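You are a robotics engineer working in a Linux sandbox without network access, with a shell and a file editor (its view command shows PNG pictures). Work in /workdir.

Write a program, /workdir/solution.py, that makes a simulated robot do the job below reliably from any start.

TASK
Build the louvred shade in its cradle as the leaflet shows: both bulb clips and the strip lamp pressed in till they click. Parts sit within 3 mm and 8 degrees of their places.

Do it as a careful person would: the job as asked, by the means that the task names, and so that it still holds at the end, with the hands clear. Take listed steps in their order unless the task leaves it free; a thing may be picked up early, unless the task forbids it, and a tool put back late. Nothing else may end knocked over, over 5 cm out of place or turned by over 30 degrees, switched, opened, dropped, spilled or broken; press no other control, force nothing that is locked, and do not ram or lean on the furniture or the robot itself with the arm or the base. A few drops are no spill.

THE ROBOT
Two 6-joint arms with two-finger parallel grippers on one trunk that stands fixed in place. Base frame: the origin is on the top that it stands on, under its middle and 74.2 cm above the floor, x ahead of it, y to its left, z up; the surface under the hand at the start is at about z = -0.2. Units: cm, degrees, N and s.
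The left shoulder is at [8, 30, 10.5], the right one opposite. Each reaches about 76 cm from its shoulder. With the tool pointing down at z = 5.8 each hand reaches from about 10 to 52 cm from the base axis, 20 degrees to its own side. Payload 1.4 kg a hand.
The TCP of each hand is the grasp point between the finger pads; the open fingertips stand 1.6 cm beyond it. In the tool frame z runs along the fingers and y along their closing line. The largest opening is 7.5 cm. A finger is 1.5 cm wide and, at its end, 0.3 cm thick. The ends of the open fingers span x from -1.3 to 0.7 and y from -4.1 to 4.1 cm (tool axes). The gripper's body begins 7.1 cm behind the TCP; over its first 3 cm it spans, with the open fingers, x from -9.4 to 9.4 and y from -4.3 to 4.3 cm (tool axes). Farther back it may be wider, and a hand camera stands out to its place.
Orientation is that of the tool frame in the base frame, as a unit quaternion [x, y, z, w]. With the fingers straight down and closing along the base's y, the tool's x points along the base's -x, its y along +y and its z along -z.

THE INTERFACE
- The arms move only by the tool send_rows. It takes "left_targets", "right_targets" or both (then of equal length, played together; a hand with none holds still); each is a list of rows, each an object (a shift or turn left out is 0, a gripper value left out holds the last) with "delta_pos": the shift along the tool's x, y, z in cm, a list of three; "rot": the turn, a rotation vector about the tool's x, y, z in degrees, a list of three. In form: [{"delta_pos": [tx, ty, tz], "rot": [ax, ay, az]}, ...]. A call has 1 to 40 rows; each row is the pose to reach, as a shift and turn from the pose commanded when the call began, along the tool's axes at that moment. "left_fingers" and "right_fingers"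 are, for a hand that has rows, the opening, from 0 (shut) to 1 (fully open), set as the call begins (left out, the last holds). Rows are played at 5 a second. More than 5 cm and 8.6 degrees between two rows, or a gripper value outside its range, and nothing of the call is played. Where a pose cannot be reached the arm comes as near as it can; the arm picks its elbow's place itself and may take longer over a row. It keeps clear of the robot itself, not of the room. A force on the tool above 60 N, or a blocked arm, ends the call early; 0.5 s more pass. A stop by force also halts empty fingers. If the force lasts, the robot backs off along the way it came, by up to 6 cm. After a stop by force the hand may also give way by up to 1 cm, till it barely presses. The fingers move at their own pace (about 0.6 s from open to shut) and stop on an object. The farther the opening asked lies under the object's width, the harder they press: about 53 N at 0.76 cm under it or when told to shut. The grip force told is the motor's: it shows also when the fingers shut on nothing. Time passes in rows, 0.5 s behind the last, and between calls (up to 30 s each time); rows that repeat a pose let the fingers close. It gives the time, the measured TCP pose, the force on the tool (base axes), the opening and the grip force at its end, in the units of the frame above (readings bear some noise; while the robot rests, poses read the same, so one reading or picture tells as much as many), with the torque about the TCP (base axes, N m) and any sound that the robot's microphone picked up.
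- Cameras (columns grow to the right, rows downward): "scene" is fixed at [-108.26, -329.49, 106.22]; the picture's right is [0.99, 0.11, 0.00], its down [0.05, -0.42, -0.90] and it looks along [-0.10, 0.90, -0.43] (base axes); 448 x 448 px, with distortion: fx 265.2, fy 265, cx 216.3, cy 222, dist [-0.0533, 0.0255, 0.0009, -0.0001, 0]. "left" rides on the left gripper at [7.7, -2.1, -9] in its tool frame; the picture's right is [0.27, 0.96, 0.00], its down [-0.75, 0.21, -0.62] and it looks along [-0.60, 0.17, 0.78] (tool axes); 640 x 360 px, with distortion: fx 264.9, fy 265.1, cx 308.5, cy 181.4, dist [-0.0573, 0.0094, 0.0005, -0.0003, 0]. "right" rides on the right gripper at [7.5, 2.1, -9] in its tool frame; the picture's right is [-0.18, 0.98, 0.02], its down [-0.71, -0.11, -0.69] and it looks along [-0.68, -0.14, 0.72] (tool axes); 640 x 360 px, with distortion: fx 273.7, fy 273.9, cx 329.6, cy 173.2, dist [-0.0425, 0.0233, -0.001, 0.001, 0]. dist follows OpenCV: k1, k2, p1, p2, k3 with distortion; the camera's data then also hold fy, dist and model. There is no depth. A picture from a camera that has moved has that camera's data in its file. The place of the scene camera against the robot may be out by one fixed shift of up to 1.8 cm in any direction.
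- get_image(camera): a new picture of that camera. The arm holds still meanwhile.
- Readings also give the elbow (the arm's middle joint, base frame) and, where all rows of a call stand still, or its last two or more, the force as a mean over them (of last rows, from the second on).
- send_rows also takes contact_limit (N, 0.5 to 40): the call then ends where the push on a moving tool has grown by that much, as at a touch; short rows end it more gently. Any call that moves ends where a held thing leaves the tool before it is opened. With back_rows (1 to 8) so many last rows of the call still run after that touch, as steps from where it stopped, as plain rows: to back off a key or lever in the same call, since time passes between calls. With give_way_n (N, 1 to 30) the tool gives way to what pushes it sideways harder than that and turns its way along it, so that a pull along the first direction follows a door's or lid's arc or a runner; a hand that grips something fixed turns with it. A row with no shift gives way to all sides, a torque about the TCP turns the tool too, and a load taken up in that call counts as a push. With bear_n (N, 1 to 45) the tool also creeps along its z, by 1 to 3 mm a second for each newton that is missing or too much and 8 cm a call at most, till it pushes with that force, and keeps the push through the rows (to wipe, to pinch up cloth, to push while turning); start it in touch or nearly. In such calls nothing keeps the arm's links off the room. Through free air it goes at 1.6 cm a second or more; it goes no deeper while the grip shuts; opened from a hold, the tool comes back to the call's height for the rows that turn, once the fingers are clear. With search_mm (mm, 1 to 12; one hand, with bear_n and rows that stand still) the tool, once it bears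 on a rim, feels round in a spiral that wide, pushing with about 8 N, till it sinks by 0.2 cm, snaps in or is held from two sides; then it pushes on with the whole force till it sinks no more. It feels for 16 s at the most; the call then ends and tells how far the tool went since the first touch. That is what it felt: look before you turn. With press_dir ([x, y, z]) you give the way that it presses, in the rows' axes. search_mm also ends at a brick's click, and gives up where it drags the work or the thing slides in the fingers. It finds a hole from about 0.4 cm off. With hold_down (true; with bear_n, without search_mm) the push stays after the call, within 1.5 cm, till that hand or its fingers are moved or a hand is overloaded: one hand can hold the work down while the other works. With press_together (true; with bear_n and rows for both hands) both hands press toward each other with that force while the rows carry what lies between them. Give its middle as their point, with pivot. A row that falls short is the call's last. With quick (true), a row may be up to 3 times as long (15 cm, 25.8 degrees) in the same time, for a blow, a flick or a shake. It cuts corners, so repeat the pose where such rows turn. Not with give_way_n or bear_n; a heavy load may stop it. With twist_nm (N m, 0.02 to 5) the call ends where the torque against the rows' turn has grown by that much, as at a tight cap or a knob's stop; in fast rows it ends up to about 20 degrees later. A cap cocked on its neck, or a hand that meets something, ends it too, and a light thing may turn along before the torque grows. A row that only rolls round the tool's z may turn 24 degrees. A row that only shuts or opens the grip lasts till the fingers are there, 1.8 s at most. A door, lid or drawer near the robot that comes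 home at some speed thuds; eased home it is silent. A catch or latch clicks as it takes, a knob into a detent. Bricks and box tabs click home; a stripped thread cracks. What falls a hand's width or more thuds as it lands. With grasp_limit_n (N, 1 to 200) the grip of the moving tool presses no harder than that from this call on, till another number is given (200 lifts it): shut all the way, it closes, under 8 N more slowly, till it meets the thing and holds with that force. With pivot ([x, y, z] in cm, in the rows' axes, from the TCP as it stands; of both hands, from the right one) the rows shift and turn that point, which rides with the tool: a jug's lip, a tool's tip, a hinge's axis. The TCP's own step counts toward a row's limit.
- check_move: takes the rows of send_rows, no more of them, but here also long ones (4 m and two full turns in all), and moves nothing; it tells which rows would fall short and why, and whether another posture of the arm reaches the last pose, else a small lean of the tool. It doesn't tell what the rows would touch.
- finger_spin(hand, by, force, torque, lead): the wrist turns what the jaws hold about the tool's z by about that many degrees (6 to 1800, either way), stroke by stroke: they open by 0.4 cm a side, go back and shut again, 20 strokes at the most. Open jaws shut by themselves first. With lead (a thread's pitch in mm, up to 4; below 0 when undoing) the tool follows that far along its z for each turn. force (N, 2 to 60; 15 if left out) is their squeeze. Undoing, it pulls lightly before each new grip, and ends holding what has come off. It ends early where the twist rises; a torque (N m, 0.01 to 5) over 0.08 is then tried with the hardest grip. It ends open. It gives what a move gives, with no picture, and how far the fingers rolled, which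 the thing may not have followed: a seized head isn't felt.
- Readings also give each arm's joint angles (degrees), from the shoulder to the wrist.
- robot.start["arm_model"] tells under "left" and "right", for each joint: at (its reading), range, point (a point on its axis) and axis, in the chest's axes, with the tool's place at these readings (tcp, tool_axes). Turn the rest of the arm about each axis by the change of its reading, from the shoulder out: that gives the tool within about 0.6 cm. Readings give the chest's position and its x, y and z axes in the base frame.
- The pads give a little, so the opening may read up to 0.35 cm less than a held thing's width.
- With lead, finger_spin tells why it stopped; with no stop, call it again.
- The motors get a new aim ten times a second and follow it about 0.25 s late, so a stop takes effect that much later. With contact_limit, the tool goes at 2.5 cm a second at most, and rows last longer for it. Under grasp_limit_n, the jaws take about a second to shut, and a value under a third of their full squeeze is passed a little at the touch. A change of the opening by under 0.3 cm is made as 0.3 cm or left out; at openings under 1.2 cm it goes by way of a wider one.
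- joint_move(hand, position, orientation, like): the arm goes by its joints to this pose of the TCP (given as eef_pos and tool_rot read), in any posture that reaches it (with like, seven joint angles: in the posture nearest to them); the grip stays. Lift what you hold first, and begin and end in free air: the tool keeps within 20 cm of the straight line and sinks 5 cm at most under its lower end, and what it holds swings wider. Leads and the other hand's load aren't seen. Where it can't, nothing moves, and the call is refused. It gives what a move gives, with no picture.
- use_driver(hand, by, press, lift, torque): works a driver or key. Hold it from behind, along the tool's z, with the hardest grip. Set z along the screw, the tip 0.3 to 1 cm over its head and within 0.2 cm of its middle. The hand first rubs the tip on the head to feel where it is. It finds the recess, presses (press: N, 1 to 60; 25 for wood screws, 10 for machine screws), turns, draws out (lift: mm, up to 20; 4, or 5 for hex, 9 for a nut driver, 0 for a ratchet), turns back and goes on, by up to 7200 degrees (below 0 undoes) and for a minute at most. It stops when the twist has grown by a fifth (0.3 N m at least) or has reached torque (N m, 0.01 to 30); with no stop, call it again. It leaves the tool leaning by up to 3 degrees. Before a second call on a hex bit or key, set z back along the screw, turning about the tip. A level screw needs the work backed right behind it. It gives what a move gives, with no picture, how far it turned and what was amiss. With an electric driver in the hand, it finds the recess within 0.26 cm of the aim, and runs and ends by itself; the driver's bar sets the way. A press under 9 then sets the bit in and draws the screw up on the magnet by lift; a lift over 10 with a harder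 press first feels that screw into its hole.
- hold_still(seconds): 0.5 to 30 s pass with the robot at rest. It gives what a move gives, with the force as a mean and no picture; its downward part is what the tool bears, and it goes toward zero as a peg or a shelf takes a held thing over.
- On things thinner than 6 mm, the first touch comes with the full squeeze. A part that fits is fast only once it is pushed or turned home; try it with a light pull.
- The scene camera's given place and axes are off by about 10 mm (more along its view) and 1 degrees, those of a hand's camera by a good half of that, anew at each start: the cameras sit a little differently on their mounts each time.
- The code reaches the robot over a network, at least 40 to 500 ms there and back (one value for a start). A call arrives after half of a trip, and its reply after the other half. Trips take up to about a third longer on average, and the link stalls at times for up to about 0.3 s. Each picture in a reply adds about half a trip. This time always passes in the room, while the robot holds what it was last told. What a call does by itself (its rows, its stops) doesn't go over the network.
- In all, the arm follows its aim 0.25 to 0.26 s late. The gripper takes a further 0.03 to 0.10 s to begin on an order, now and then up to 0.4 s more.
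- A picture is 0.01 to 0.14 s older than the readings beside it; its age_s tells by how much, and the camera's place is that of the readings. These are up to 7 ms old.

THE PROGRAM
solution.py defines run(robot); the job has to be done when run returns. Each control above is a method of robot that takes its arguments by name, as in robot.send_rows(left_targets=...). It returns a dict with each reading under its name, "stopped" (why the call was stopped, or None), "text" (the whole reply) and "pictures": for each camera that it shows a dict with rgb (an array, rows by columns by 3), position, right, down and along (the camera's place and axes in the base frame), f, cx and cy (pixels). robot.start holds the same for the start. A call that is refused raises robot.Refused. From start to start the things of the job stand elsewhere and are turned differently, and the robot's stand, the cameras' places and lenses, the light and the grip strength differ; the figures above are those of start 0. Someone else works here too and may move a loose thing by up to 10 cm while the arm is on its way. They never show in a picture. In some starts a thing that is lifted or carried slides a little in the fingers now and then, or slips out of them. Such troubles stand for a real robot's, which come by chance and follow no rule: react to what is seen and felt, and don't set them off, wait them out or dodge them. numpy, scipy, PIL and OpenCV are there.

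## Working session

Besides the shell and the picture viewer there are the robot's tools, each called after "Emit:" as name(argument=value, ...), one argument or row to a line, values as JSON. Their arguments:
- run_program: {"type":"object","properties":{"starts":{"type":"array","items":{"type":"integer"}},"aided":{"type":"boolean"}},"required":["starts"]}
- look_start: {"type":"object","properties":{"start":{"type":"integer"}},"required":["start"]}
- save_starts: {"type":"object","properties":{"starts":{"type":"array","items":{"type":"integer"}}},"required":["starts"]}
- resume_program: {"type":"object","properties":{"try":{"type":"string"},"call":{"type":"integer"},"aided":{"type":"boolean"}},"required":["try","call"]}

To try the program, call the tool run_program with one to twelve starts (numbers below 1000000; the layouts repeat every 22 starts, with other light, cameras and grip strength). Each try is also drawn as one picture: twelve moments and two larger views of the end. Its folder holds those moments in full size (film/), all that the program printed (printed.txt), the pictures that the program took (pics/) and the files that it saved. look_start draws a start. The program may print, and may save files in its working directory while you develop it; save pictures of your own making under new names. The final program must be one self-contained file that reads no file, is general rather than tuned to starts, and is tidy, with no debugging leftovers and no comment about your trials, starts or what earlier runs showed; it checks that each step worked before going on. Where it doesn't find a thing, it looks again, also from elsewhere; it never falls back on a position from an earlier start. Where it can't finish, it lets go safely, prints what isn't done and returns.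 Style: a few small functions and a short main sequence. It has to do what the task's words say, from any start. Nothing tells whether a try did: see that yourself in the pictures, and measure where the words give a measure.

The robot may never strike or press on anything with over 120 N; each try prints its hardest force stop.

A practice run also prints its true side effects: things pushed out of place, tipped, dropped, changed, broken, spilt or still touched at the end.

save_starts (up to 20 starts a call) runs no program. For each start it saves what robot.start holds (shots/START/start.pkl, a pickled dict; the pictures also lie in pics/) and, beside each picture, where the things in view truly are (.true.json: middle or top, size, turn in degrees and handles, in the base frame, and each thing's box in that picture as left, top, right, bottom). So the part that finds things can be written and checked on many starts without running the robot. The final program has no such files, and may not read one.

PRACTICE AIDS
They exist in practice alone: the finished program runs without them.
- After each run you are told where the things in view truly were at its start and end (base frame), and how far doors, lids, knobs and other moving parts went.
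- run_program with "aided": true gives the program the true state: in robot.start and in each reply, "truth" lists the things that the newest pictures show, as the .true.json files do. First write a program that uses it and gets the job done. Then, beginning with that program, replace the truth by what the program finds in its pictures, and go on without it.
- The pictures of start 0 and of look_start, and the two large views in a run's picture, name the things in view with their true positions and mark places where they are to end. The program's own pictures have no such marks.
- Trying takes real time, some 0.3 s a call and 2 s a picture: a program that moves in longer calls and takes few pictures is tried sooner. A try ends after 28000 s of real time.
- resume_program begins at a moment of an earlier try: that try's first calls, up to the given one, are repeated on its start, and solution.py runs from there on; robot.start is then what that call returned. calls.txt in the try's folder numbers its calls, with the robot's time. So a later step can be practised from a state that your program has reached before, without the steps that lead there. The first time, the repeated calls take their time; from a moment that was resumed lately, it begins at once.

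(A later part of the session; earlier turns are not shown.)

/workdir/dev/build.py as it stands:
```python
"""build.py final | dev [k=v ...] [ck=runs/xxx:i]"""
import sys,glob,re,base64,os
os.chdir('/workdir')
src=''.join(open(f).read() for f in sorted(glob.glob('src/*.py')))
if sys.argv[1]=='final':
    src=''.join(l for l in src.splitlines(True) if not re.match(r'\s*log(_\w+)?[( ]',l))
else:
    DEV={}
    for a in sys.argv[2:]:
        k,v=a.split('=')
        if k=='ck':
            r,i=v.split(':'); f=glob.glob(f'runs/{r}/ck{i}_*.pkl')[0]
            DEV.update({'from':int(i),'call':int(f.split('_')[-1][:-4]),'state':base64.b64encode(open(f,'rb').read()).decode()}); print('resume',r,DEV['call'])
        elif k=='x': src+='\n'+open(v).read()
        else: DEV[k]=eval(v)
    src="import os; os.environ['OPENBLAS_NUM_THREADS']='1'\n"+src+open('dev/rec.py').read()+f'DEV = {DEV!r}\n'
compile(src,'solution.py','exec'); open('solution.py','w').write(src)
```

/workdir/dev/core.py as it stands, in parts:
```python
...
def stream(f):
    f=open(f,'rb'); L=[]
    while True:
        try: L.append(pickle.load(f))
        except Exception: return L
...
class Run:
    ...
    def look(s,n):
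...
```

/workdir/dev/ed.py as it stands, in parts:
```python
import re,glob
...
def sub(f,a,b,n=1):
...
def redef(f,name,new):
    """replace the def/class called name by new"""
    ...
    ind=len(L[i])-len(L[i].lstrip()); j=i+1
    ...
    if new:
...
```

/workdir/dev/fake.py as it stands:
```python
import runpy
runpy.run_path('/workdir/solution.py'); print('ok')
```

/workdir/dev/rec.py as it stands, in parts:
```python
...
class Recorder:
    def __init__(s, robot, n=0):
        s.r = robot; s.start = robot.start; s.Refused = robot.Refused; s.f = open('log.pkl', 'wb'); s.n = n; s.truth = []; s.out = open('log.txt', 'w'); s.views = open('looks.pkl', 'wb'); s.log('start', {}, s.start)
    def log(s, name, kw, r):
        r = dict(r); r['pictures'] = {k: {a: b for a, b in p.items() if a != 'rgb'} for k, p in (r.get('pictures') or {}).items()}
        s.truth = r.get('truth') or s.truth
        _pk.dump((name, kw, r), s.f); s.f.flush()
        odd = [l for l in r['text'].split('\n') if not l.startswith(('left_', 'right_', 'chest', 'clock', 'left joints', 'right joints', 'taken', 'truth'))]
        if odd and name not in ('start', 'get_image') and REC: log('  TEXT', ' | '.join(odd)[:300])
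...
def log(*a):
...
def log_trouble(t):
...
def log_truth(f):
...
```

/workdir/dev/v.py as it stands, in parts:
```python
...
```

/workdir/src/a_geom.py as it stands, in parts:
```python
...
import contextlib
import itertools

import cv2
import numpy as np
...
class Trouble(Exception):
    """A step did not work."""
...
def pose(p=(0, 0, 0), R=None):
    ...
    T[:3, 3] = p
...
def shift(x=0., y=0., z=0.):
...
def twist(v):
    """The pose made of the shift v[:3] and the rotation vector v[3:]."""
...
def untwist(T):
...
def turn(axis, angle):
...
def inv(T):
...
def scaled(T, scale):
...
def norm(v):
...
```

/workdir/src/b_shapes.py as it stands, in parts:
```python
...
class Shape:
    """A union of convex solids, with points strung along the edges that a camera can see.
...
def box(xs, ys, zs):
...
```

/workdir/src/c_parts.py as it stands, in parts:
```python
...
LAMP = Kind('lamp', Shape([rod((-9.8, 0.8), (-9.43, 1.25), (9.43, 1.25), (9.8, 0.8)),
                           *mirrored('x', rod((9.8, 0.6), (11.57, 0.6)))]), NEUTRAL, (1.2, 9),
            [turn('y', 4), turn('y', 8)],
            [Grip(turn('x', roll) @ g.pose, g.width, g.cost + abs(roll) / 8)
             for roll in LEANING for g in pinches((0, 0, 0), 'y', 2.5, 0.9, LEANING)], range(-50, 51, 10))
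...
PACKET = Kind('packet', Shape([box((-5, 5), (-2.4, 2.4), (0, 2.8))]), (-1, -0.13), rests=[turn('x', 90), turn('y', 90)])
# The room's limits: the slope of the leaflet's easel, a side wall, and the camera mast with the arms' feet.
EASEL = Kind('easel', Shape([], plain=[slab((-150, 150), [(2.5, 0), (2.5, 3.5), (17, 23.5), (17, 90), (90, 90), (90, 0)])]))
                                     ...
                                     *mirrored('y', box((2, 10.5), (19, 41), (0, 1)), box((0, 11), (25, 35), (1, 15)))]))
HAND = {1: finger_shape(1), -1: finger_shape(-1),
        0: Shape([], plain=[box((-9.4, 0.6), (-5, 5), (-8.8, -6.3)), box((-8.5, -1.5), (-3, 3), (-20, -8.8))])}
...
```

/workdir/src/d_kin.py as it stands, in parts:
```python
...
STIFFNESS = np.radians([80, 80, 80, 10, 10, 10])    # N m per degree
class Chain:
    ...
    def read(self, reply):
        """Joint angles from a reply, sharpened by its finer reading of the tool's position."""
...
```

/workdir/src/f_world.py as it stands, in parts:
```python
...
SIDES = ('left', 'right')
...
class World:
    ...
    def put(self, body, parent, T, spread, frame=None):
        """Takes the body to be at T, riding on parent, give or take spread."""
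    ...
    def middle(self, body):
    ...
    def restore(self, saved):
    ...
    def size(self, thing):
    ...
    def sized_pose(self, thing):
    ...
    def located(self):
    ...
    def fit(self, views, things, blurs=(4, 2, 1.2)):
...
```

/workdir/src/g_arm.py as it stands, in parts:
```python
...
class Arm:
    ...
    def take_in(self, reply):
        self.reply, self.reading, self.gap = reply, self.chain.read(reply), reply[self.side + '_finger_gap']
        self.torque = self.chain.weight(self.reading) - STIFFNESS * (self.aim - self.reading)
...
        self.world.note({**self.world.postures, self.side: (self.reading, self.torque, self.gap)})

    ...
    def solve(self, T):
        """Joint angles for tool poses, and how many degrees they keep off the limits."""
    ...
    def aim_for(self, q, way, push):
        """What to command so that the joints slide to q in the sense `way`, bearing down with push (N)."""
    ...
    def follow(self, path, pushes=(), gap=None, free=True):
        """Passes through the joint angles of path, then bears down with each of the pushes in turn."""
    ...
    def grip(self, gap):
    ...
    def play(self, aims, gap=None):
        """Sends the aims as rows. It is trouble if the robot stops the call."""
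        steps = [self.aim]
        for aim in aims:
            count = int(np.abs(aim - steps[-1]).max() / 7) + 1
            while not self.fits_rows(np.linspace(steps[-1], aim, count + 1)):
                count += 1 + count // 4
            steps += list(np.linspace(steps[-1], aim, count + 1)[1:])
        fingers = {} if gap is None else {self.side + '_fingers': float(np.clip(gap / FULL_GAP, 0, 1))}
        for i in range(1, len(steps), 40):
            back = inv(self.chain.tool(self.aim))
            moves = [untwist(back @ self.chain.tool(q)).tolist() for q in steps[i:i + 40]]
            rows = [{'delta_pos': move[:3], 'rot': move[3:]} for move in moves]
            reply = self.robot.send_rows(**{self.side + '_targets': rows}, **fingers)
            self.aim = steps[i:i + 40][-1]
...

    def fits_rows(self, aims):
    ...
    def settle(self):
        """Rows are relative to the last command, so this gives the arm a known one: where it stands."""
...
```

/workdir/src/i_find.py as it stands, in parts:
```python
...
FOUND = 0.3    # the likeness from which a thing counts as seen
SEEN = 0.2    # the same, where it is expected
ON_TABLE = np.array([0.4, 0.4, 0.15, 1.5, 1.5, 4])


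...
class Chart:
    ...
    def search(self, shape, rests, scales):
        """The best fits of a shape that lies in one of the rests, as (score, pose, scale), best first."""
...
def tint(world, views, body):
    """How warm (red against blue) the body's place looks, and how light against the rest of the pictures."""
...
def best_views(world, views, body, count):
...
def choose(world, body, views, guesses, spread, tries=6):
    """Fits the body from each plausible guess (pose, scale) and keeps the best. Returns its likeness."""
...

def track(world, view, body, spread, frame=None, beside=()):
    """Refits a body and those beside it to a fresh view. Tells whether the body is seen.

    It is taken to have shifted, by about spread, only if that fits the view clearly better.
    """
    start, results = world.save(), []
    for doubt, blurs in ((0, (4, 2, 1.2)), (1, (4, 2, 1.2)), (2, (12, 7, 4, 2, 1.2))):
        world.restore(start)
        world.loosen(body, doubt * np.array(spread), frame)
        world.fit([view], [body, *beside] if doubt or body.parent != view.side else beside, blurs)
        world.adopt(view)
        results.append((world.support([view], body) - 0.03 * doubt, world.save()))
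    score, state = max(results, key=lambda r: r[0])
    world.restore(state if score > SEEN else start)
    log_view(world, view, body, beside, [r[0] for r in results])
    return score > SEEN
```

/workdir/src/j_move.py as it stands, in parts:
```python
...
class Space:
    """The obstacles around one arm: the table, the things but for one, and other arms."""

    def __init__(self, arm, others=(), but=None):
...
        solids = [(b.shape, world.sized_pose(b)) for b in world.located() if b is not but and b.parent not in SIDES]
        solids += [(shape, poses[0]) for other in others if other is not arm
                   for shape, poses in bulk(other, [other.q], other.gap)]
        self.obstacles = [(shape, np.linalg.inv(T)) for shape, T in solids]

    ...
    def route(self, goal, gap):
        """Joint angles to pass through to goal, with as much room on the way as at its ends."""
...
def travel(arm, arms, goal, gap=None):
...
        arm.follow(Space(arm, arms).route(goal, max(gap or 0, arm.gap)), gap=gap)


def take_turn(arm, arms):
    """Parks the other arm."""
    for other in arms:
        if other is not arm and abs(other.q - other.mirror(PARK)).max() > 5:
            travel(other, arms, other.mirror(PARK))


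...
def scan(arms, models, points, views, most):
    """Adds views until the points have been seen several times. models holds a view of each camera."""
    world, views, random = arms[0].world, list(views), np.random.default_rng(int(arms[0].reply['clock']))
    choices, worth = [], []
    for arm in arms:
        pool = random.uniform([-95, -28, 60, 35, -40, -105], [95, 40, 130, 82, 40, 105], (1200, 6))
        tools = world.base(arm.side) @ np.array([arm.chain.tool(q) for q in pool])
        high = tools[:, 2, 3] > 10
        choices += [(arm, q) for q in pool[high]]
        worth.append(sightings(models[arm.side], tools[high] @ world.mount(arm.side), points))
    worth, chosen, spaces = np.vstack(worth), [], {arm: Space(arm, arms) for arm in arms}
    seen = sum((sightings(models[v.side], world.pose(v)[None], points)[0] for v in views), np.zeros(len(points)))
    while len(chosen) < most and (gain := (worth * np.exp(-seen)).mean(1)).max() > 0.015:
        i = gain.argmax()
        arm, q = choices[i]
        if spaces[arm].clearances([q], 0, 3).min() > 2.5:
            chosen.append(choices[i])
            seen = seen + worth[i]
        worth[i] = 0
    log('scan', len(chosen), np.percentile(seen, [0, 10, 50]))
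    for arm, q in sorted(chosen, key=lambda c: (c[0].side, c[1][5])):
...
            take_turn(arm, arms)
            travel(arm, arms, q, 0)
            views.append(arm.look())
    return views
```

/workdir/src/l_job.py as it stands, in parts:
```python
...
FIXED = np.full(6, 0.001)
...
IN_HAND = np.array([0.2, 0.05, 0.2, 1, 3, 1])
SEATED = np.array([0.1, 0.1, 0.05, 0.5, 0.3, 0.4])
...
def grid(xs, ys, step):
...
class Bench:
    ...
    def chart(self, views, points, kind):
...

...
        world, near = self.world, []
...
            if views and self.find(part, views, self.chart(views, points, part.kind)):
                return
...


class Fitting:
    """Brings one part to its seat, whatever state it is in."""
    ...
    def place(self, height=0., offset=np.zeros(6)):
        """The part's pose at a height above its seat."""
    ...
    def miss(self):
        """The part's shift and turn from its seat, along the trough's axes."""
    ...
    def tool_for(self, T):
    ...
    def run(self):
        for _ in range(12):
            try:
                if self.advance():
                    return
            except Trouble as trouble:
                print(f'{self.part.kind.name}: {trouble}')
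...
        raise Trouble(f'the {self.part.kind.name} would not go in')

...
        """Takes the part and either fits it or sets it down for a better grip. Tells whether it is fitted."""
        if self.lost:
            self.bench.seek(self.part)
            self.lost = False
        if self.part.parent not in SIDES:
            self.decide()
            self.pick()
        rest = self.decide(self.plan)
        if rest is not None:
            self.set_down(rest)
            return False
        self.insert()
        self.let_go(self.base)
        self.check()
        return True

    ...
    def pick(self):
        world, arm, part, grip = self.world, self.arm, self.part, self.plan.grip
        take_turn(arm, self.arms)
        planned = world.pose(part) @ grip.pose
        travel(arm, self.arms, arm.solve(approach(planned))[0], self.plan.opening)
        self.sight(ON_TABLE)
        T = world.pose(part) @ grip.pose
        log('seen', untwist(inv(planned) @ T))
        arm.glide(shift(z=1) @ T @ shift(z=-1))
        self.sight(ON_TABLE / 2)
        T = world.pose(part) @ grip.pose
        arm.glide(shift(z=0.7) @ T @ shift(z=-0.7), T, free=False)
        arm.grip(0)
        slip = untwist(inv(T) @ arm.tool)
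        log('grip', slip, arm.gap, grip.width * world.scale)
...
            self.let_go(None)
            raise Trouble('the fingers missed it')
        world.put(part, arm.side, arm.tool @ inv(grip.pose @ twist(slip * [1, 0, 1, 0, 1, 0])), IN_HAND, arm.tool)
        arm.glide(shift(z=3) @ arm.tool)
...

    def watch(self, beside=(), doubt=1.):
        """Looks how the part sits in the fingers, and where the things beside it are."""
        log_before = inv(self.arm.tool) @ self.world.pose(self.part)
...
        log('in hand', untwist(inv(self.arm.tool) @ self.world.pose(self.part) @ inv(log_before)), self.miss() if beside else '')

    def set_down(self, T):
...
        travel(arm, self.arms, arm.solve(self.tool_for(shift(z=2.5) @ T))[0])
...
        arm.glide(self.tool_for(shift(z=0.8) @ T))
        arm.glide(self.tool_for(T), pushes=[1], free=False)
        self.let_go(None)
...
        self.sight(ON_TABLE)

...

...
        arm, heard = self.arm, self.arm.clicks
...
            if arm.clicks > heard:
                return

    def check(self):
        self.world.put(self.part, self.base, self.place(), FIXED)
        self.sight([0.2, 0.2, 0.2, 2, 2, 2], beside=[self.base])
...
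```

```bash
cd /workdir && python - <<'E'
exec(open('/workdir/dev/core.py').read())
R=Run('012_start5')
for n in range(92,101):
    e=R.L[n][2]; print(n,R.L[n][0],e.get('clock'),e.get('right_eef_pos'),e.get('right_finger_gap'),e.get('right_grip_force'),[(t['centre'],t['yaw'],t['tilt']) for t in e['truth'] if 'refl' in t['name']], len(R.L[n][1].get('right_targets',[])))
E
sed -n '/=== 1/,$p' runs/012_start3/log.txt | sed -n '61,100p'; python dev/v.py 012_start3 109 113 139 141 145 149 z=4 crop=220,110,160,130 cols=3
```

```text
92 send_rows 193.6 [19.41, -8.47, 4.06] 6.99 0.0 [([18.8, -1.8, 0.5], 88.0, 0)] 7
93 get_image None None None None [([18.8, -1.8, 0.5], 88.0, 0)] 0
94 send_rows 196.5 [19.18, -8.57, 1.92] 6.99 0.0 [([18.8, -1.8, 0.5], 88.0, 0)] 8
95 send_rows 198.3 [19.18, -8.58, 1.92] 4.89 51.1 [([18.8, -1.8, 0.5], 88.0, 0)] 4
96 send_rows 200.8 [19.16, -8.76, 5.12] 0.0 39.6 [([18.9, -2.0, 0.5], 88.0, 0)] 8
97 joint_move 201.8 [19.16, -8.76, 5.11] 0.0 39.1 [([18.9, -2.0, 0.5], 88.0, 0)] 0
98 send_rows 205.2 [37.72, -17.07, 9.55] 0.0 39.5 [([18.9, -2.0, 0.5], 88.0, 0)] 13
99 get_image None None None None [([18.9, -2.0, 0.5], 88.0, 0)] 0
100 send_rows 209.0 [37.79, -17.82, 19.43] 0.0 39.7 [([18.9, -2.0, 0.5], 88.0, 0)] 11
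157 press 48 [0.06 0.05 -0.23 0.1 0.0 -0.0] [-1.1, -0.4, 42.1] T(0.03 -0.11 0.02 y-1 t0)
158   view clip [0.24 0.22 0.20] [0.55 0.42]
158 in hand [-0.00 -0.00 0.00 -0.0 0.0 -0.0] [-0.04 -0.02 -0.04 -0.3 0.5 -0.0]
162   view clip [0.31 0.27 0.29] [0.43]
162 check [0.00 -0.00 -0.00 0.0 -0.0 -0.0] T(-0.07 -0.13 0.03 y-1 t0)
162 === 3 clip cpu 30
162 via clip right 19.21 4.76 [14.47 -8.14 0.88 -69.3 69.3 69.3]
164   view clip [0.09 0.08 0.06] []
164 TROUBLE it is not where it was
164 scan 7 [1.77 3.17 4.32]
179 find clip 0.43 [23.16 -21.76 0.72]
179 via clip right 20.57 4.76 [14.47 -8.14 0.88 -69.3 69.3 69.3]
179 route 5 0.00
182   view clip [0.11 0.08 0.06] []
182 TROUBLE it is not where it was
182 scan 7 [2.34 3.22 4.11]
199 find clip 0.45 [23.15 -21.75 0.75]
199 via clip right 19.25 4.76 [14.47 -8.14 0.88 -69.3 69.3 69.3]
199 route 5 0.00
202   view clip [0.10 0.08 0.06] []
202 TROUBLE it is not where it was
202 scan 7 [1.91 2.97 4.30]
216 find clip 0.38 [23.26 -21.83 0.82]
216 via clip left 76.75 3.96 [14.44 9.52 0.30 26.1 7.0 -148.0]
217 route 59 -0.87
218   TEXT left hand out of reach, approached as far as the arm can: row 34 (row 34: the arm would meet the other arm; short by 0.7 cm and 3.0 degrees)
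219   view clip [0.36 0.37 0.36] []
219 seen [-0.20 -0.07 0.27 -0.0 -0.2 -1.1]
220   TEXT left hand out of reach, approached as far as the arm can: row 1 (row 1: the arm would meet the other arm; short by 0.8 cm and 2.0 degrees)
221   view clip [0.42 0.44 0.41] []
222   TEXT left hand out of reach, approached as far as the arm can: row 4 (row 4: the arm would meet the other arm; short by 0.4 cm and 1.0 degrees)
223 grip [-0.31 -0.40 -5.19 0.4 0.8 -2.4] 0.00 2.74
226   TEXT left hand out of reach, approached as far as the arm can: row 3 (row 3: joint 4 at its end (1 is at the shoulder); short by 1.0 cm and 0.0 degrees)
226 TROUBLE the fingers missed it
226 END cpu 36
```

View /workdir/pics/m.png

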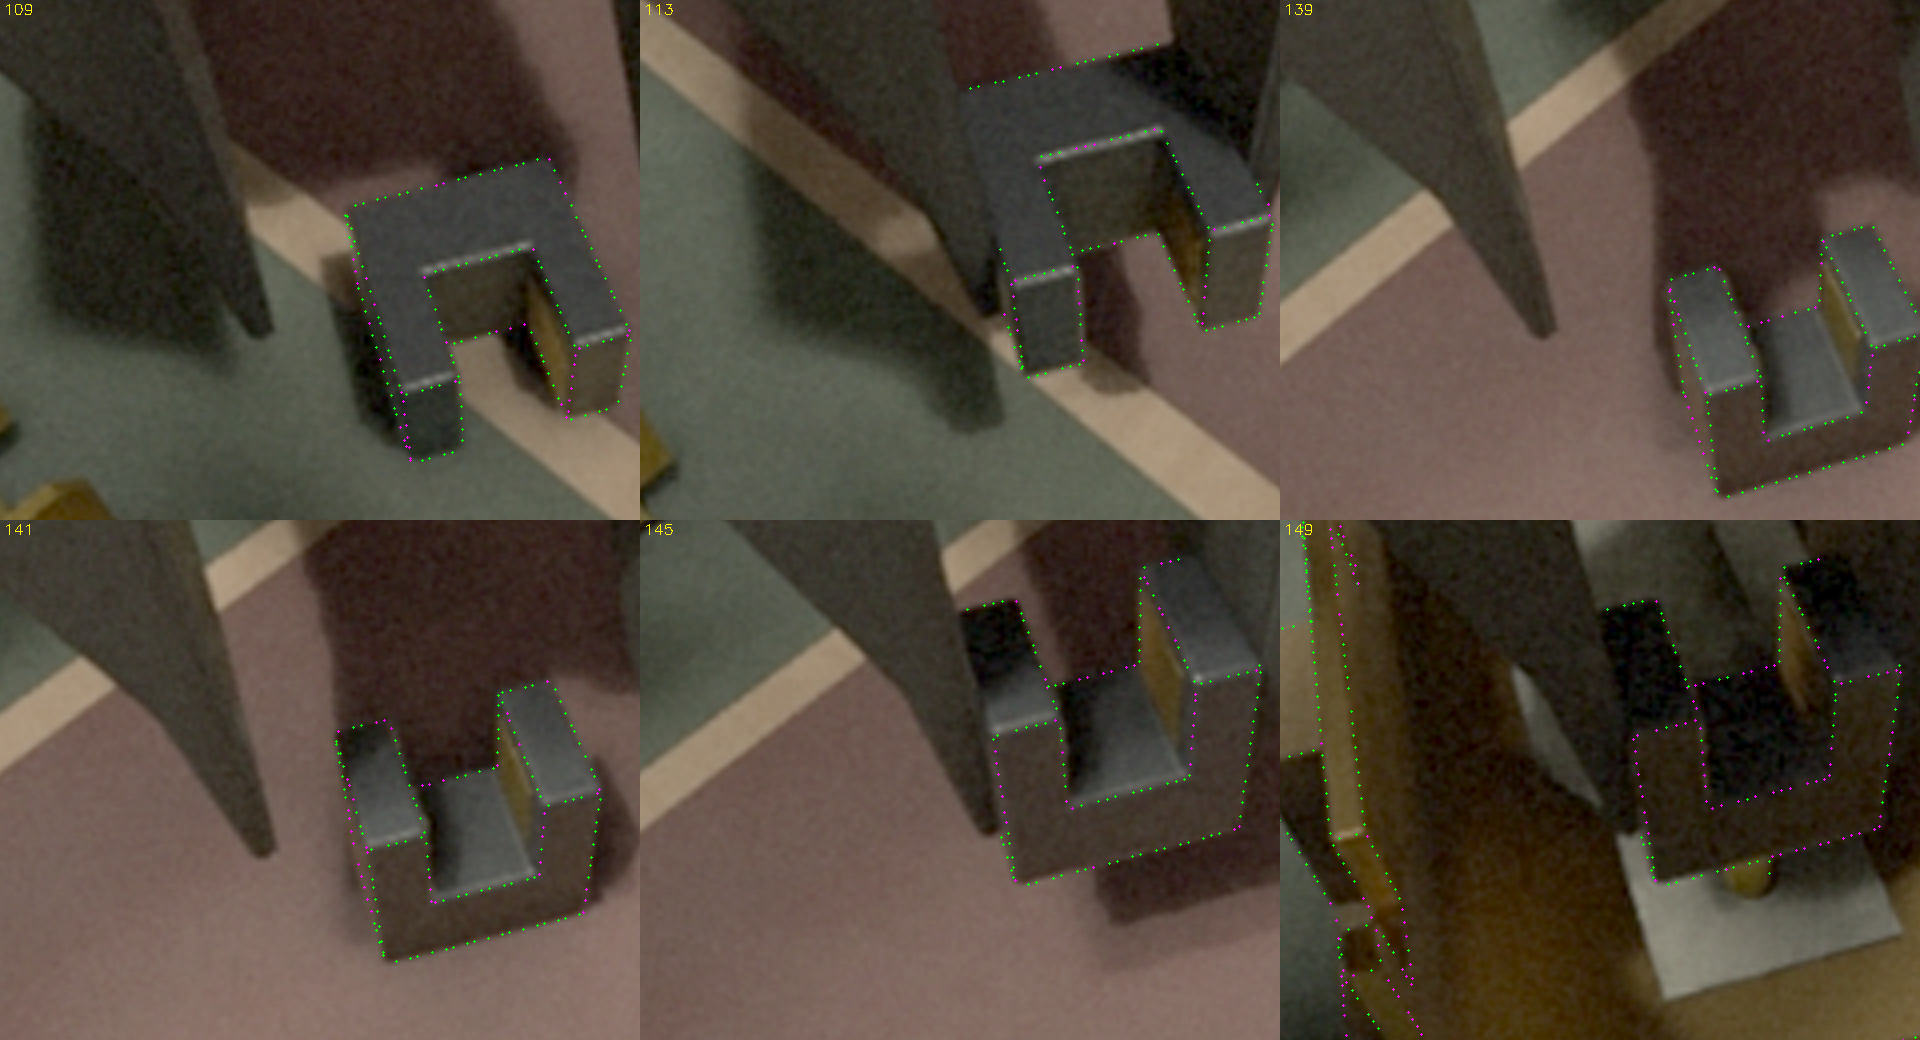

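```bash
cd /workdir && python dev/v.py 012_start3 164 182 219 z=3 crop=220,110,200,180 cols=3; cp pics/m.png pics/m2.png; cat > dev/ctl.py <<'E'
exec(open('/workdir/dev/core.py').read())
for r in sys.argv[1:]:
    C=stream(f'/workdir/runs/{r}/ctl.pkl')
    for side in SIDES:
        D=[c for c in C if c['side']==side and not c['held'] and c['n']<140]; out=[]
        for j in range(6):
            E=[c for c in D if abs(c['r'][j]-c['r0'][j])>3]
            def way(c):
                d=np.diff(np.r_[c['a0'][j],c['aims'][:,j]]); d=d[abs(d)>1e-6]; return np.sign(d[-1]) if abs(d[-1])>3 else 0
            E=[c for c in E if way(c)]
            w=np.array([c['w'][j] for c in E])/STIFFNESS[j]; s=np.array([way(c) for c in E]); y=np.array([c['aims'][-1][j]-c['r'][j] for c in E])-0.195*s*abs(w)+0.045*w
            A=np.c_[s,np.ones(len(s))]; x=np.linalg.lstsq(A,y,rcond=None)[0]; out.append(f'{x[0]:.2f},{x[1]:+.2f}±{np.std(y-A@x):.2f}')
        print(r,side[0],' | '.join(out))
E
python dev/ctl.py 012_start0 012_start3 012_start5
```

```text
012_start0 l 0.40,-0.07±0.23 | 0.25,+0.13±0.31 | 0.30,-0.07±0.29 | 0.34,+0.18±0.20 | 0.86,+0.02±0.15 | 0.79,-0.04±0.25
012_start0 r 0.38,-0.02±0.18 | 0.16,+0.00±0.25 | 0.11,+0.04±0.22 | 0.67,+0.07±0.24 | 0.69,+0.07±0.15 | 0.85,-0.12±0.25
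012_start3 l 0.36,+0.01±0.28 | 0.25,-0.01±0.19 | 0.32,+0.02±0.32 | 0.52,+0.08±0.27 | 0.94,+0.02±0.16 | 0.84,+0.08±0.27
012_start3 r 0.19,+0.08±0.20 | 0.01,-0.03±0.17 | 0.15,+0.08±0.32 | 0.56,+0.10±0.35 | 0.82,+0.02±0.08 | 0.90,+0.08±0.21
012_start5 l 0.32,-0.01±0.19 | 0.20,+0.06±0.22 | 0.29,-0.01±0.21 | 0.41,+0.13±0.21 | 0.80,+0.03±0.14 | 0.87,-0.04±0.17
012_start5 r 0.33,-0.00±0.19 | 0.13,+0.07±0.18 | 0.35,-0.08±0.20 | 0.47,+0.15±0.19 | 0.93,-0.02±0.16 | 0.97,-0.08±0.19
```

View /workdir/pics/m2.png

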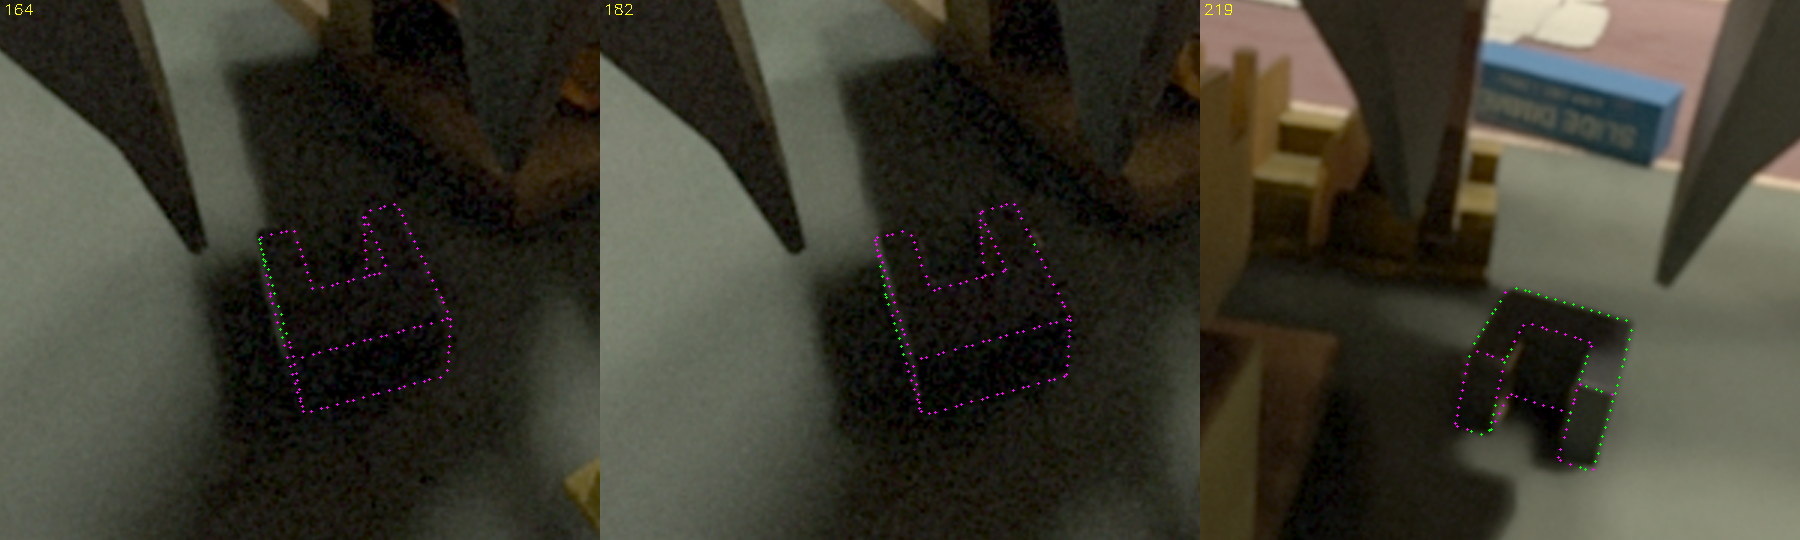

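```bash
cd /workdir && python - <<'E'
exec(open('/workdir/dev/ed.py').read())
sub('a','import itertools\n','import itertools\nimport re\n')
sub('g',"self.clicks += reply['text'].count('click')","self.clicks += len(re.findall('snap|click', ' '.join(re.findall('heard:.*', reply['text']))))")
sub('g','''            self.aim = steps[i:i + 40][-1]
            self.take_in(reply)
            if reply['stopped']:
                self.settle()
                raise Trouble(f'the robot stopped: {reply["stopped"]}')
''','''            self.aim = self.chain.read(reply) if reply['stopped'] else steps[i:i + 40][-1]
            self.take_in(reply)
            if reply['stopped']:
                raise Trouble(reply['stopped'])
            if 'out of reach' in reply['text']:
                self.settle()
                if abs(self.aim - steps[-1]).max() > 3:
                    raise Trouble('the arm fell short')
''')
sub('c','HAND = {',"IDLE_ARM = Shape([], plain=[box((-16, 30), (-10, 10), (0, 45))])\nHAND = {")
sub('c',"# The room's limits: the slope of the leaflet's easel, a side wall, and the camera mast with the arms' feet.","# Things to keep off: the slope of the leaflet's easel, a side wall, the camera mast with the arms' feet, a parked arm.")
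redef('j','__init__','''
    def __init__(self, arm, but=None):
        self.arm, world = arm, arm.world
        self.obstacles = [(b.shape, np.linalg.inv(world.sized_pose(b)))
                          for b in world.located() if b is not but and b.parent not in SIDES]
        self.obstacles.append((IDLE_ARM, pose(-arm.chain.base * [1, -1, 1])))
''')
sub('j','the table, the things but for one, and other arms','the table, the things but for one, and the other arm')
redef('j','travel','''
def travel(arm, goal, gap=None):
    if abs(goal - arm.q).max() > 1 or gap is not None:
        arm.follow(Space(arm).route(goal, max(gap or 0, arm.gap)), gap=gap)
''')
sub('j','travel(other, arms, ','travel(other, '); sub('j','travel(arm, arms, q','travel(arm, q'); sub('j','Space(arm, arms)','Space(arm)')
sub('l','travel(arm, self.arms, ','travel(arm, ',9)
sub('l','FLAT = np.array([0.4, 0.4, 0.01, 0.03, 0.03, 3])\n','')
sub('i','ON_TABLE = np.array([0.4, 0.4, 0.15, 1.5, 1.5, 4])\n','''FLAT = np.array([0.4, 0.4, 0.01, 0.03, 0.03, 3])    # doubt about a thing that lies flat, and about any other
LOOSE = np.array([0.4, 0.4, 0.15, 1.5, 1.5, 4])
''')
sub('l','ON_TABLE','LOOSE',9)
sub('i','def track(','''def laid_flat(world, body):
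    """The pose in which the body would rest on the table, nearest to the one it has."""
    T = world.pose(body)
    rest = max(body.kind.rests, key=lambda R: round(R[2, :3] @ T[2, :3] - abs(R[2, 3] - T[2, 3]) / 100, 4))
    return shift(*world.middle(body)[:2]) @ turn('z', untwist(T @ inv(rest))[5]) @ scaled(rest, world.size(body))


def lies_flat(world, body):
    off = untwist(inv(laid_flat(world, body)) @ world.pose(body))
    return body.kind is not LAMP and norm(off[:3]) < 0.35 and np.radians(norm(off[3:])) * body.shape.radius < 0.5


def in_shadow(world, view, body):
    return tint(world, [view], body)[1] < 0.45


def track(''')
sub('i',"    world.restore(state if score > SEEN else start)\n","    world.restore(state if score > SEEN else results[0][1] if beside else start)\n")
redef('l','find','''
    def find(self, body, views, chart, spread=LOOSE, hints=()):
        world = self.world
        guesses = chart.search(body.shape, body.kind.rests, (0.94, 1, 1.06) if body.size else [world.scale])
        score = choose(world, body, views, [(T, 1) for T in hints] + [guess[1:] for guess in guesses], spread)
        log('find', body.kind.name, score, world.middle(body) if score > FOUND else '', score > FOUND and lies_flat(world, body))
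        if score > FOUND and body in self.parts and lies_flat(world, body):
            world.put(body, None, laid_flat(world, body), FLAT)
            world.fit(best_views(world, views, body, 7), [body])
        return score > FOUND
''')
redef('l','seek','''
    def seek(self, part):
        """Looks for a part round where it was, then farther out, then all over the bench."""
        world, near, hints = self.world, [], []
        if part.home is not None:
            hints = [world.pose(part)]
            near = [world.middle(part) * [1, 1, 0] + grid((-r, r + 1), (-r, r + 1), r / 3) for r in (11, 20)]
        part.parent = part.home = None
        for points in near + [self.area]:
            views = scan(self.arms, self.models, points, [], 8 if len(points) < 60 else 20)
            if views and self.find(part, views, self.chart(views, points, part.kind), hints=hints):
                return
        raise Trouble(f'the {part.kind.name} is not to be seen')
''')
sub('l','''                log_trouble(trouble)
''','''                log_trouble(trouble)
                if self.part.parent in SIDES and not self.holds():
                    self.world.put(self.part, None, self.world.pose(self.part), FIXED)
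                    self.lost = True
''')
sub('l','''    def advance(self):''','''    def holds(self):
        width = self.plan.grip.width * self.world.scale
        return max(width / 3, width - 0.7) < self.arm.gap < width + 0.4

    def advance(self):''')
redef('l','sight','''
    def sight(self, spread=None, beside=()):
        """Looks where the part lies. In a deep shadow it is taken to be where it was."""
        world, part, view = self.world, self.part, self.arm.look()
        spread = spread or (FLAT if lies_flat(world, part) else LOOSE / 2)
        if not track(world, view, part, spread, beside=beside) and not in_shadow(world, view, part):
            self.lost = True
            raise Trouble('it is not where it was')
''')
sub('l','self.sight(LOOSE)','self.sight()',9); sub('l','self.sight(LOOSE / 2)','self.sight()')
sub('l','if abs(arm.gap - grip.width * world.scale) > 0.6:','if not self.holds():')
sub('l',"        self.sight(IN_HAND * doubt, self.arm.tool @ shift(z=0.7), beside)\n","        if not self.holds():\n            raise Trouble('it has slipped out')\n        track(self.world, self.arm.look(), self.part, IN_HAND * doubt, self.arm.tool @ shift(z=0.7), beside)\n")
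sub('l','''        rests = [scaled(rest, self.world.scale) for rest in self.part.kind.rests]
        rest = max(rests, key=lambda R: R[2, :3] @ T[2, :3])
        yaw = untwist(T @ inv(rest))[5]
        self.world.put(self.part, None, shift(*self.world.middle(self.part)[:2]) @ turn('z', yaw) @ rest, FIXED)
''','''        self.world.put(self.part, None, laid_flat(self.world, self.part), FLAT)
''')
sub('l',"@ twist(slip * [1, 0, 1, 0, 1, 0])), IN_HAND, arm.tool)","@ twist(slip * [1, 0, 1, 0, 1, 0])), FIXED)")
sub('l',"        self.watch()\n\n    def watch","        self.watch(doubt=0.6)\n\n    def watch")
sub('l','''        travel(arm, arm.solve(self.tool_for(self.place(seat.clear)))[0])
''','''        travel(arm, arm.solve(self.tool_for(self.place(seat.clear)))[0])
        arm.clicks = 0
''')
redef('l','press','''
    def press(self):
        arm = self.arm
        with contextlib.suppress(Trouble):
            for push in range(8, 50, 8):
                if arm.clicks:
                    return
                q = arm.solve(self.tool_for(self.place()))[0]
                arm.play([arm.aim_for(q, 0, push)] * 3)
                log('press', push, self.miss(), arm.reply[arm.side + '_wrist_force'], log_truth(self))
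''')
sub('dev/rec.py',"'taken', 'truth')","'taken', 'truth', 'stops so far')")
E
python dev/build.py dev troubles=3 && python dev/fake.py
```

```text
ok
```

Emit:
run_program(
  starts=[5,0,3,15],
  aided=true,
)

```text
start 5: the program ran to its end; ended at 510 s after 292 calls; force stops 0; side effects: none; picture: runs/013_start5/film.png
truly, at the start (base frame, cm): slotted trough middle [40.6, 21.7, 2.7], turned -172.0 degrees; brass louvre middle [35.0, -34.3, 1.7], turned -5.0 degrees; brass louvre middle [38.0, -34.6, 1.7], turned -5.0 degrees; brass louvre middle [40.9, -34.8, 1.7], turned -5.0 degrees; brass louvre middle [44.2, -35.1, 1.7], turned -5.0 degrees; brass louvre middle [47.1, -35.3, 1.7], turned -5.0 degrees; walnut end cheek middle [28.8, -33.8, 3.6], turned -5.0 degrees; walnut end cheek middle [50.2, -35.6, 3.6], turned -5.0 degrees; bulb clip middle [41.8, -44.1, 0.8], turned 133.0 degrees; strip lamp middle [49.7, -8.4, 2.1], turned -95.0 degrees; dimmer packet middle [27.1, -45.2, 1.3], turned 7.0 degrees; leaflet middle [63.5, -9.5, 13.1], turned -95.0 degrees; white spares box inner wall middle [28.7, -56.6, 0.0], turned to 0.0 degrees (shut 90.0, open 0.0); white spares box left front ear middle [41.0, -63.2, 0.0], turned to -0.0 degrees (shut 90.0, open 0.0); white spares box front wall middle [28.1, -61.8, 0.0], turned to -0.0 degrees (shut 90.0, open 0.0)
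truly, at the end (base frame, cm): slotted trough middle [37.9, -10.5, 3.9], turned 85.0 degrees; reflector strip middle [37.8, -10.4, 2.1], turned 85.0 degrees; brass louvre middle [31.7, -34.1, 1.7], turned -5.0 degrees; brass louvre middle [35.0, -34.3, 1.7], turned -5.0 degrees; brass louvre middle [38.0, -34.6, 1.7], turned -5.0 degrees; brass louvre middle [40.9, -34.8, 1.7], turned -5.0 degrees; brass louvre middle [44.2, -35.1, 1.7], turned -5.0 degrees; brass louvre middle [47.1, -35.3, 1.7], turned -5.0 degrees; walnut end cheek middle [28.8, -33.8, 3.6], turned -5.0 degrees; walnut end cheek middle [50.2, -35.6, 3.6], turned -5.0 degrees; bulb clip middle [41.5, -50.7, 0.8], turned -174.0 degrees; bulb clip middle [22.6, -31.2, 0.8], turned -71.0 degrees; strip lamp middle [49.7, -8.4, 2.1], turned -95.0 degrees; dimmer packet middle [27.1, -45.2, 1.3], turned 7.0 degrees; white spares box inner wall middle [28.7, -56.6, 0.0], turned to 0.0 degrees (shut 90.0, open 0.0); white spares box right front ear middle [15.2, -60.0, 0.0], turned to -0.0 degrees (shut 90.0, open 0.0)
truly, parts that move: white spares box inner wall turns from 90 (shut) to 0 (open) degrees: 0 at the start, 0 to 0 on the way, 0 at the end; white spares box left front ear turns from 90 (shut) to 0 (open) degrees: -0 at the start, -0 to -0 on the way, -0 at the end; white spares box front wall turns from 90 (shut) to 0 (open) degrees: -0 at the start, -0 to -0 on the way, -0 at the end; white spares box wall top turns from 90 (shut) to 0 (open) degrees: 0 at the start, 0 to 0 on the way, 0 at the end; white spares box back wall turns from 90 (shut) to 0 (open) degrees: -0 at the start, -0 to -0 on the way, -0 at the end; white spares box right front ear turns from 90 (shut) to 0 (open)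 degrees: -0 at the start, -0 to -0 on the way, -0 at the end
clip: stopped in row 6 (right hand): the held thing left the tool; the commanded pose is now the measured one
Stopped, because the clip would not go in. Not fitted: clip, clip, lamp, cheek, cheek, louvre, louvre, louvre, louvre, louvre, louvre

start 0: the program ran to its end; ended at 559 s after 358 calls; force stops 0; side effects: none; picture: runs/013_start0/film.png
truly, at the start (base frame, cm): slotted trough middle [27.1, 20.4, 2.5], turned 53.0 degrees; brass louvre middle [34.6, -26.3, 1.6], turned 5.0 degrees; brass louvre middle [37.6, -26.0, 1.6], turned 5.0 degrees; brass louvre middle [40.6, -25.8, 1.6], turned 5.0 degrees; brass louvre middle [43.5, -25.5, 1.6], turned 5.0 degrees; brass louvre middle [46.4, -25.3, 1.6], turned 5.0 degrees; brass louvre middle [49.2, -25.1, 1.6], turned 5.0 degrees; walnut end cheek middle [31.7, -26.5, 3.4], turned 5.0 degrees; walnut end cheek middle [52.2, -24.8, 3.4], turned 5.0 degrees; bulb clip middle [39.5, -36.1, 0.6], turned 39.0 degrees; strip lamp middle [47.8, 1.9, 1.9], turned -85.0 degrees; dimmer packet middle [29.0, -39.8, 1.1], turned -47.0 degrees; white spares box inner wall middle [41.5, -52.7, -0.1], turned to 0.0 degrees (shut 90.0, open 0.0); white spares box wall top middle [40.6, -55.2, -0.1], turned to 0.0 degrees (shut 90.0, open 0.0); white spares box front wall middle [39.7, -57.7, -0.1], turned to -0.0 degrees (shut 90.0, open 0.0); leaflet middle [61.2, 3.8, 13.0], turned -85.0 degrees
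truly, at the end (base frame, cm): slotted trough middle [36.5, -2.1, 3.7], turned -85.0 degrees; reflector strip middle [36.5, -2.0, 1.9], turned 95.0 degrees; brass louvre middle [34.6, -26.3, 1.6], turned 5.0 degrees; brass louvre middle [37.6, -26.0, 1.6], turned 5.0 degrees; brass louvre middle [40.6, -25.8, 1.6], turned 5.0 degrees; brass louvre middle [43.5, -25.5, 1.6], turned 5.0 degrees; brass louvre middle [46.4, -25.3, 1.6], turned 5.0 degrees; brass louvre middle [49.2, -25.1, 1.6], turned 5.0 degrees; walnut end cheek middle [31.7, -26.5, 3.4], turned 5.0 degrees; walnut end cheek middle [52.2, -24.8, 3.4], turned 5.0 degrees; bulb clip middle [35.6, 8.6, 2.8], turned -85.0 degrees; strip lamp middle [47.8, 1.9, 1.9], turned -85.0 degrees; dimmer packet middle [29.0, -39.8, 1.1], turned -47.0 degrees; white spares box right front ear middle [27.6, -52.9, -0.1], turned to -0.0 degrees (shut 90.0, open 0.0); white spares box inner wall middle [41.5, -52.7, -0.1], turned to 0.0 degrees (shut 90.0, open 0.0); white spares box right side middle [24.3, -61.5, -0.1], turned to 0.0 degrees (shut 90.0, open 0.0)
truly, parts that move: white spares box inner wall turns from 90 (shut) to 0 (open) degrees: 0 at the start, 0 to 0 on the way, 0 at the end; white spares box wall top turns from 90 (shut) to 0 (open) degrees: 0 at the start, 0 to 0 on the way, 0 at the end; white spares box front wall turns from 90 (shut) to 0 (open) degrees: -0 at the start, -0 to -0 on the way, -0 at the end; white spares box left front ear turns from 90 (shut) to 0 (open) degrees: -0 at the start, -0 to -0 on the way, -0 at the end; white spares box right front ear turns from 90 (shut) to 0 (open) degrees: -0 at the start, -0 to -0 on the way, -0 at the end; white spares box right side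 turns from 90 (shut) to 0 (open) degrees: 0 at the start, 0 to 0 on the way, 0 at the end
reflector: it is not where it was
Stopped, because the clip would not go in. Not fitted: clip, lamp, cheek, cheek, louvre, louvre, louvre, louvre, louvre, louvre

start 3: the program ran to its end; ended at 587 s after 284 calls; force stops 0; side effects: none; picture: runs/013_start3/film.png
truly, at the start (base frame, cm): slotted trough middle [25.4, 30.0, 2.7], turned 93.0 degrees; brass louvre middle [33.3, -29.9, 1.7], turned 2.0 degrees; brass louvre middle [36.3, -29.7, 1.7], turned 2.0 degrees; brass louvre middle [39.1, -29.6, 1.7], turned 2.0 degrees; brass louvre middle [42.2, -29.5, 1.7], turned 2.0 degrees; brass louvre middle [45.0, -29.4, 1.7], turned 2.0 degrees; walnut end cheek middle [27.2, -30.1, 3.6], turned 2.0 degrees; walnut end cheek middle [48.1, -29.3, 3.6], turned 2.0 degrees; bulb clip middle [36.2, -39.5, 0.8], turned 60.0 degrees; strip lamp middle [44.6, -2.4, 2.1], turned -88.0 degrees; dimmer packet middle [23.6, -42.1, 1.3], turned -20.0 degrees; leaflet middle [59.1, -1.8, 13.1], turned -87.0 degrees; white spares box inner wall middle [36.5, -62.1, 0.0], turned to 0.0 degrees (shut 90.0, open 0.0); white spares box left front ear middle [48.8, -68.8, 0.0], turned to -0.0 degrees (shut 90.0, open 0.0)
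truly, at the end (base frame, cm): slotted trough middle [33.2, -5.7, 3.9], turned 92.0 degrees; reflector strip middle [33.2, -5.7, 2.0], turned -88.0 degrees; brass louvre middle [30.1, -30.0, 1.7], turned 2.0 degrees; brass louvre middle [33.3, -29.9, 1.7], turned 2.0 degrees; brass louvre middle [36.3, -29.7, 1.7], turned 2.0 degrees; brass louvre middle [39.1, -29.6, 1.7], turned 2.0 degrees; brass louvre middle [42.2, -29.5, 1.7], turned 2.0 degrees; brass louvre middle [45.0, -29.4, 1.7], turned 2.0 degrees; walnut end cheek middle [33.6, -18.8, 4.8], turned 92.0 degrees; walnut end cheek middle [48.1, -29.3, 3.6], turned 2.0 degrees; bulb clip middle [33.6, -16.7, 3.0], turned -88.0 degrees; bulb clip middle [32.8, 5.2, 3.0], turned 92.0 degrees; strip lamp middle [33.2, -5.7, 3.5], turned -88.0 degrees; dimmer packet middle [23.6, -42.1, 1.3], turned -20.0 degrees; leaflet middle [59.1, -1.8, 13.1], turned -87.0 degrees; white spares box inner wall middle [36.5, -62.1, 0.0], turned to 0.0 degrees (shut 90.0, open 0.0)
truly, parts that move: white spares box inner wall turns from 90 (shut) to 0 (open) degrees: 0 at the start, 0 to 0 on the way, 0 at the end; white spares box left front ear turns from 90 (shut) to 0 (open) degrees: -0 at the start, -0 to -0 on the way, -0 at the end; white spares box right front ear turns from 90 (shut) to 0 (open) degrees: -0 at the start, -0 to -0 on the way, -0 at the end; white spares box front wall turns from 90 (shut) to 0 (open) degrees: -0 at the start, -0 to -0 on the way, -0 at the end; white spares box wall top turns from 90 (shut) to 0 (open) degrees: 0 at the start, 0 to 0 on the way, 0 at the end
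clip: it does not go in
cheek: there is no way to grip it
cheek: there is no way to grip it
cheek: there is no way to grip it
too many troubles

start 15: the program ran to its end; ended at 515 s after 249 calls; force stops 0; side effects: the hand isn't clear of tr trough; picture: runs/013_start15/film.png
truly, at the start (base frame, cm): slotted trough middle [34.5, 24.4, 2.5], turned 97.0 degrees; reflector strip middle [18.2, 1.4, 0.3], turned -97.0 degrees; brass louvre middle [32.3, -32.3, 1.5], turned -3.0 degrees; brass louvre middle [35.3, -32.4, 1.5], turned -3.0 degrees; brass louvre middle [38.4, -32.6, 1.5], turned -3.0 degrees; brass louvre middle [41.5, -32.7, 1.5], turned -3.0 degrees; walnut end cheek middle [22.8, -31.8, 3.4], turned -3.0 degrees; walnut end cheek middle [44.8, -32.9, 3.4], turned -3.0 degrees; strip lamp middle [42.9, -5.7, 1.9], turned -93.0 degrees; dimmer packet middle [27.0, -45.3, 1.0], turned 21.0 degrees; leaflet middle [56.9, -5.2, 12.8], turned -92.0 degrees; white spares box inner wall middle [26.2, -54.4, -0.3], turned to 0.0 degrees (shut 90.0, open 0.0); white spares box front wall middle [24.8, -59.6, -0.3], turned to -0.0 degrees (shut 90.0, open 0.0); white spares box left side middle [34.9, -71.7, -0.3], turned to 0.0 degrees (shut 90.0, open 0.0); white spares box middle [22.4, -68.3, -0.3], turned 164.0 degrees
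truly, at the end (base frame, cm): slotted trough middle [31.4, -8.3, 3.8], turned 87.0 degrees; reflector strip middle [31.5, -8.3, 1.9], turned -93.0 degrees; brass louvre middle [25.9, -32.0, 1.5], turned -3.0 degrees; brass louvre middle [29.2, -32.1, 1.5], turned -3.0 degrees; brass louvre middle [32.3, -32.3, 1.5], turned -3.0 degrees; brass louvre middle [35.3, -32.4, 1.5], turned -3.0 degrees; brass louvre middle [38.4, -32.6, 1.5], turned -3.0 degrees; brass louvre middle [41.5, -32.7, 1.5], turned -3.0 degrees; walnut end cheek middle [22.8, -31.8, 3.4], turned -3.0 degrees; walnut end cheek middle [44.8, -32.9, 3.4], turned -3.0 degrees; bulb clip middle [30.9, -19.8, 2.8], turned -92.0 degrees; bulb clip middle [32.0, 3.2, 2.8], turned -93.0 degrees; strip lamp middle [31.4, -8.3, 3.4], turned -93.0 degrees; leaflet middle [56.9, -5.2, 12.8], turned -92.0 degrees; dimmer packet middle [27.0, -45.3, 1.0], turned 21.0 degrees
truly, parts that move: white spares box inner wall turns from 90 (shut) to 0 (open) degrees: 0 at the start, 0 to 0 on the way, 0 at the end; white spares box front wall turns from 90 (shut) to 0 (open) degrees: -0 at the start, -0 to -0 on the way, -0 at the end; white spares box left side turns from 90 (shut) to 0 (open) degrees: 0 at the start, 0 to 0 on the way, 0 at the end; white spares box right side turns from 90 (shut) to 0 (open) degrees: 0 at the start, 0 to 0 on the way, 0 at the end; white spares box right front ear turns from 90 (shut) to 0 (open) degrees: -0 at the start, -0 to -0 on the way, -0 at the end; white spares box wall top turns from 90 (shut) to 0 (open) degrees: 0 at the start, 0 to 0 on the way, 0 at the end; white spares box back wall turns from 90 (shut) to 0 (open) degrees: -0 at the start, -0 to -0 on the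 way, -0 at the end
cheek: there is no way to grip it
cheek: there is no way to grip it
cheek: there is no way to grip it
cheek: there is no way to grip it
too many troubles
```

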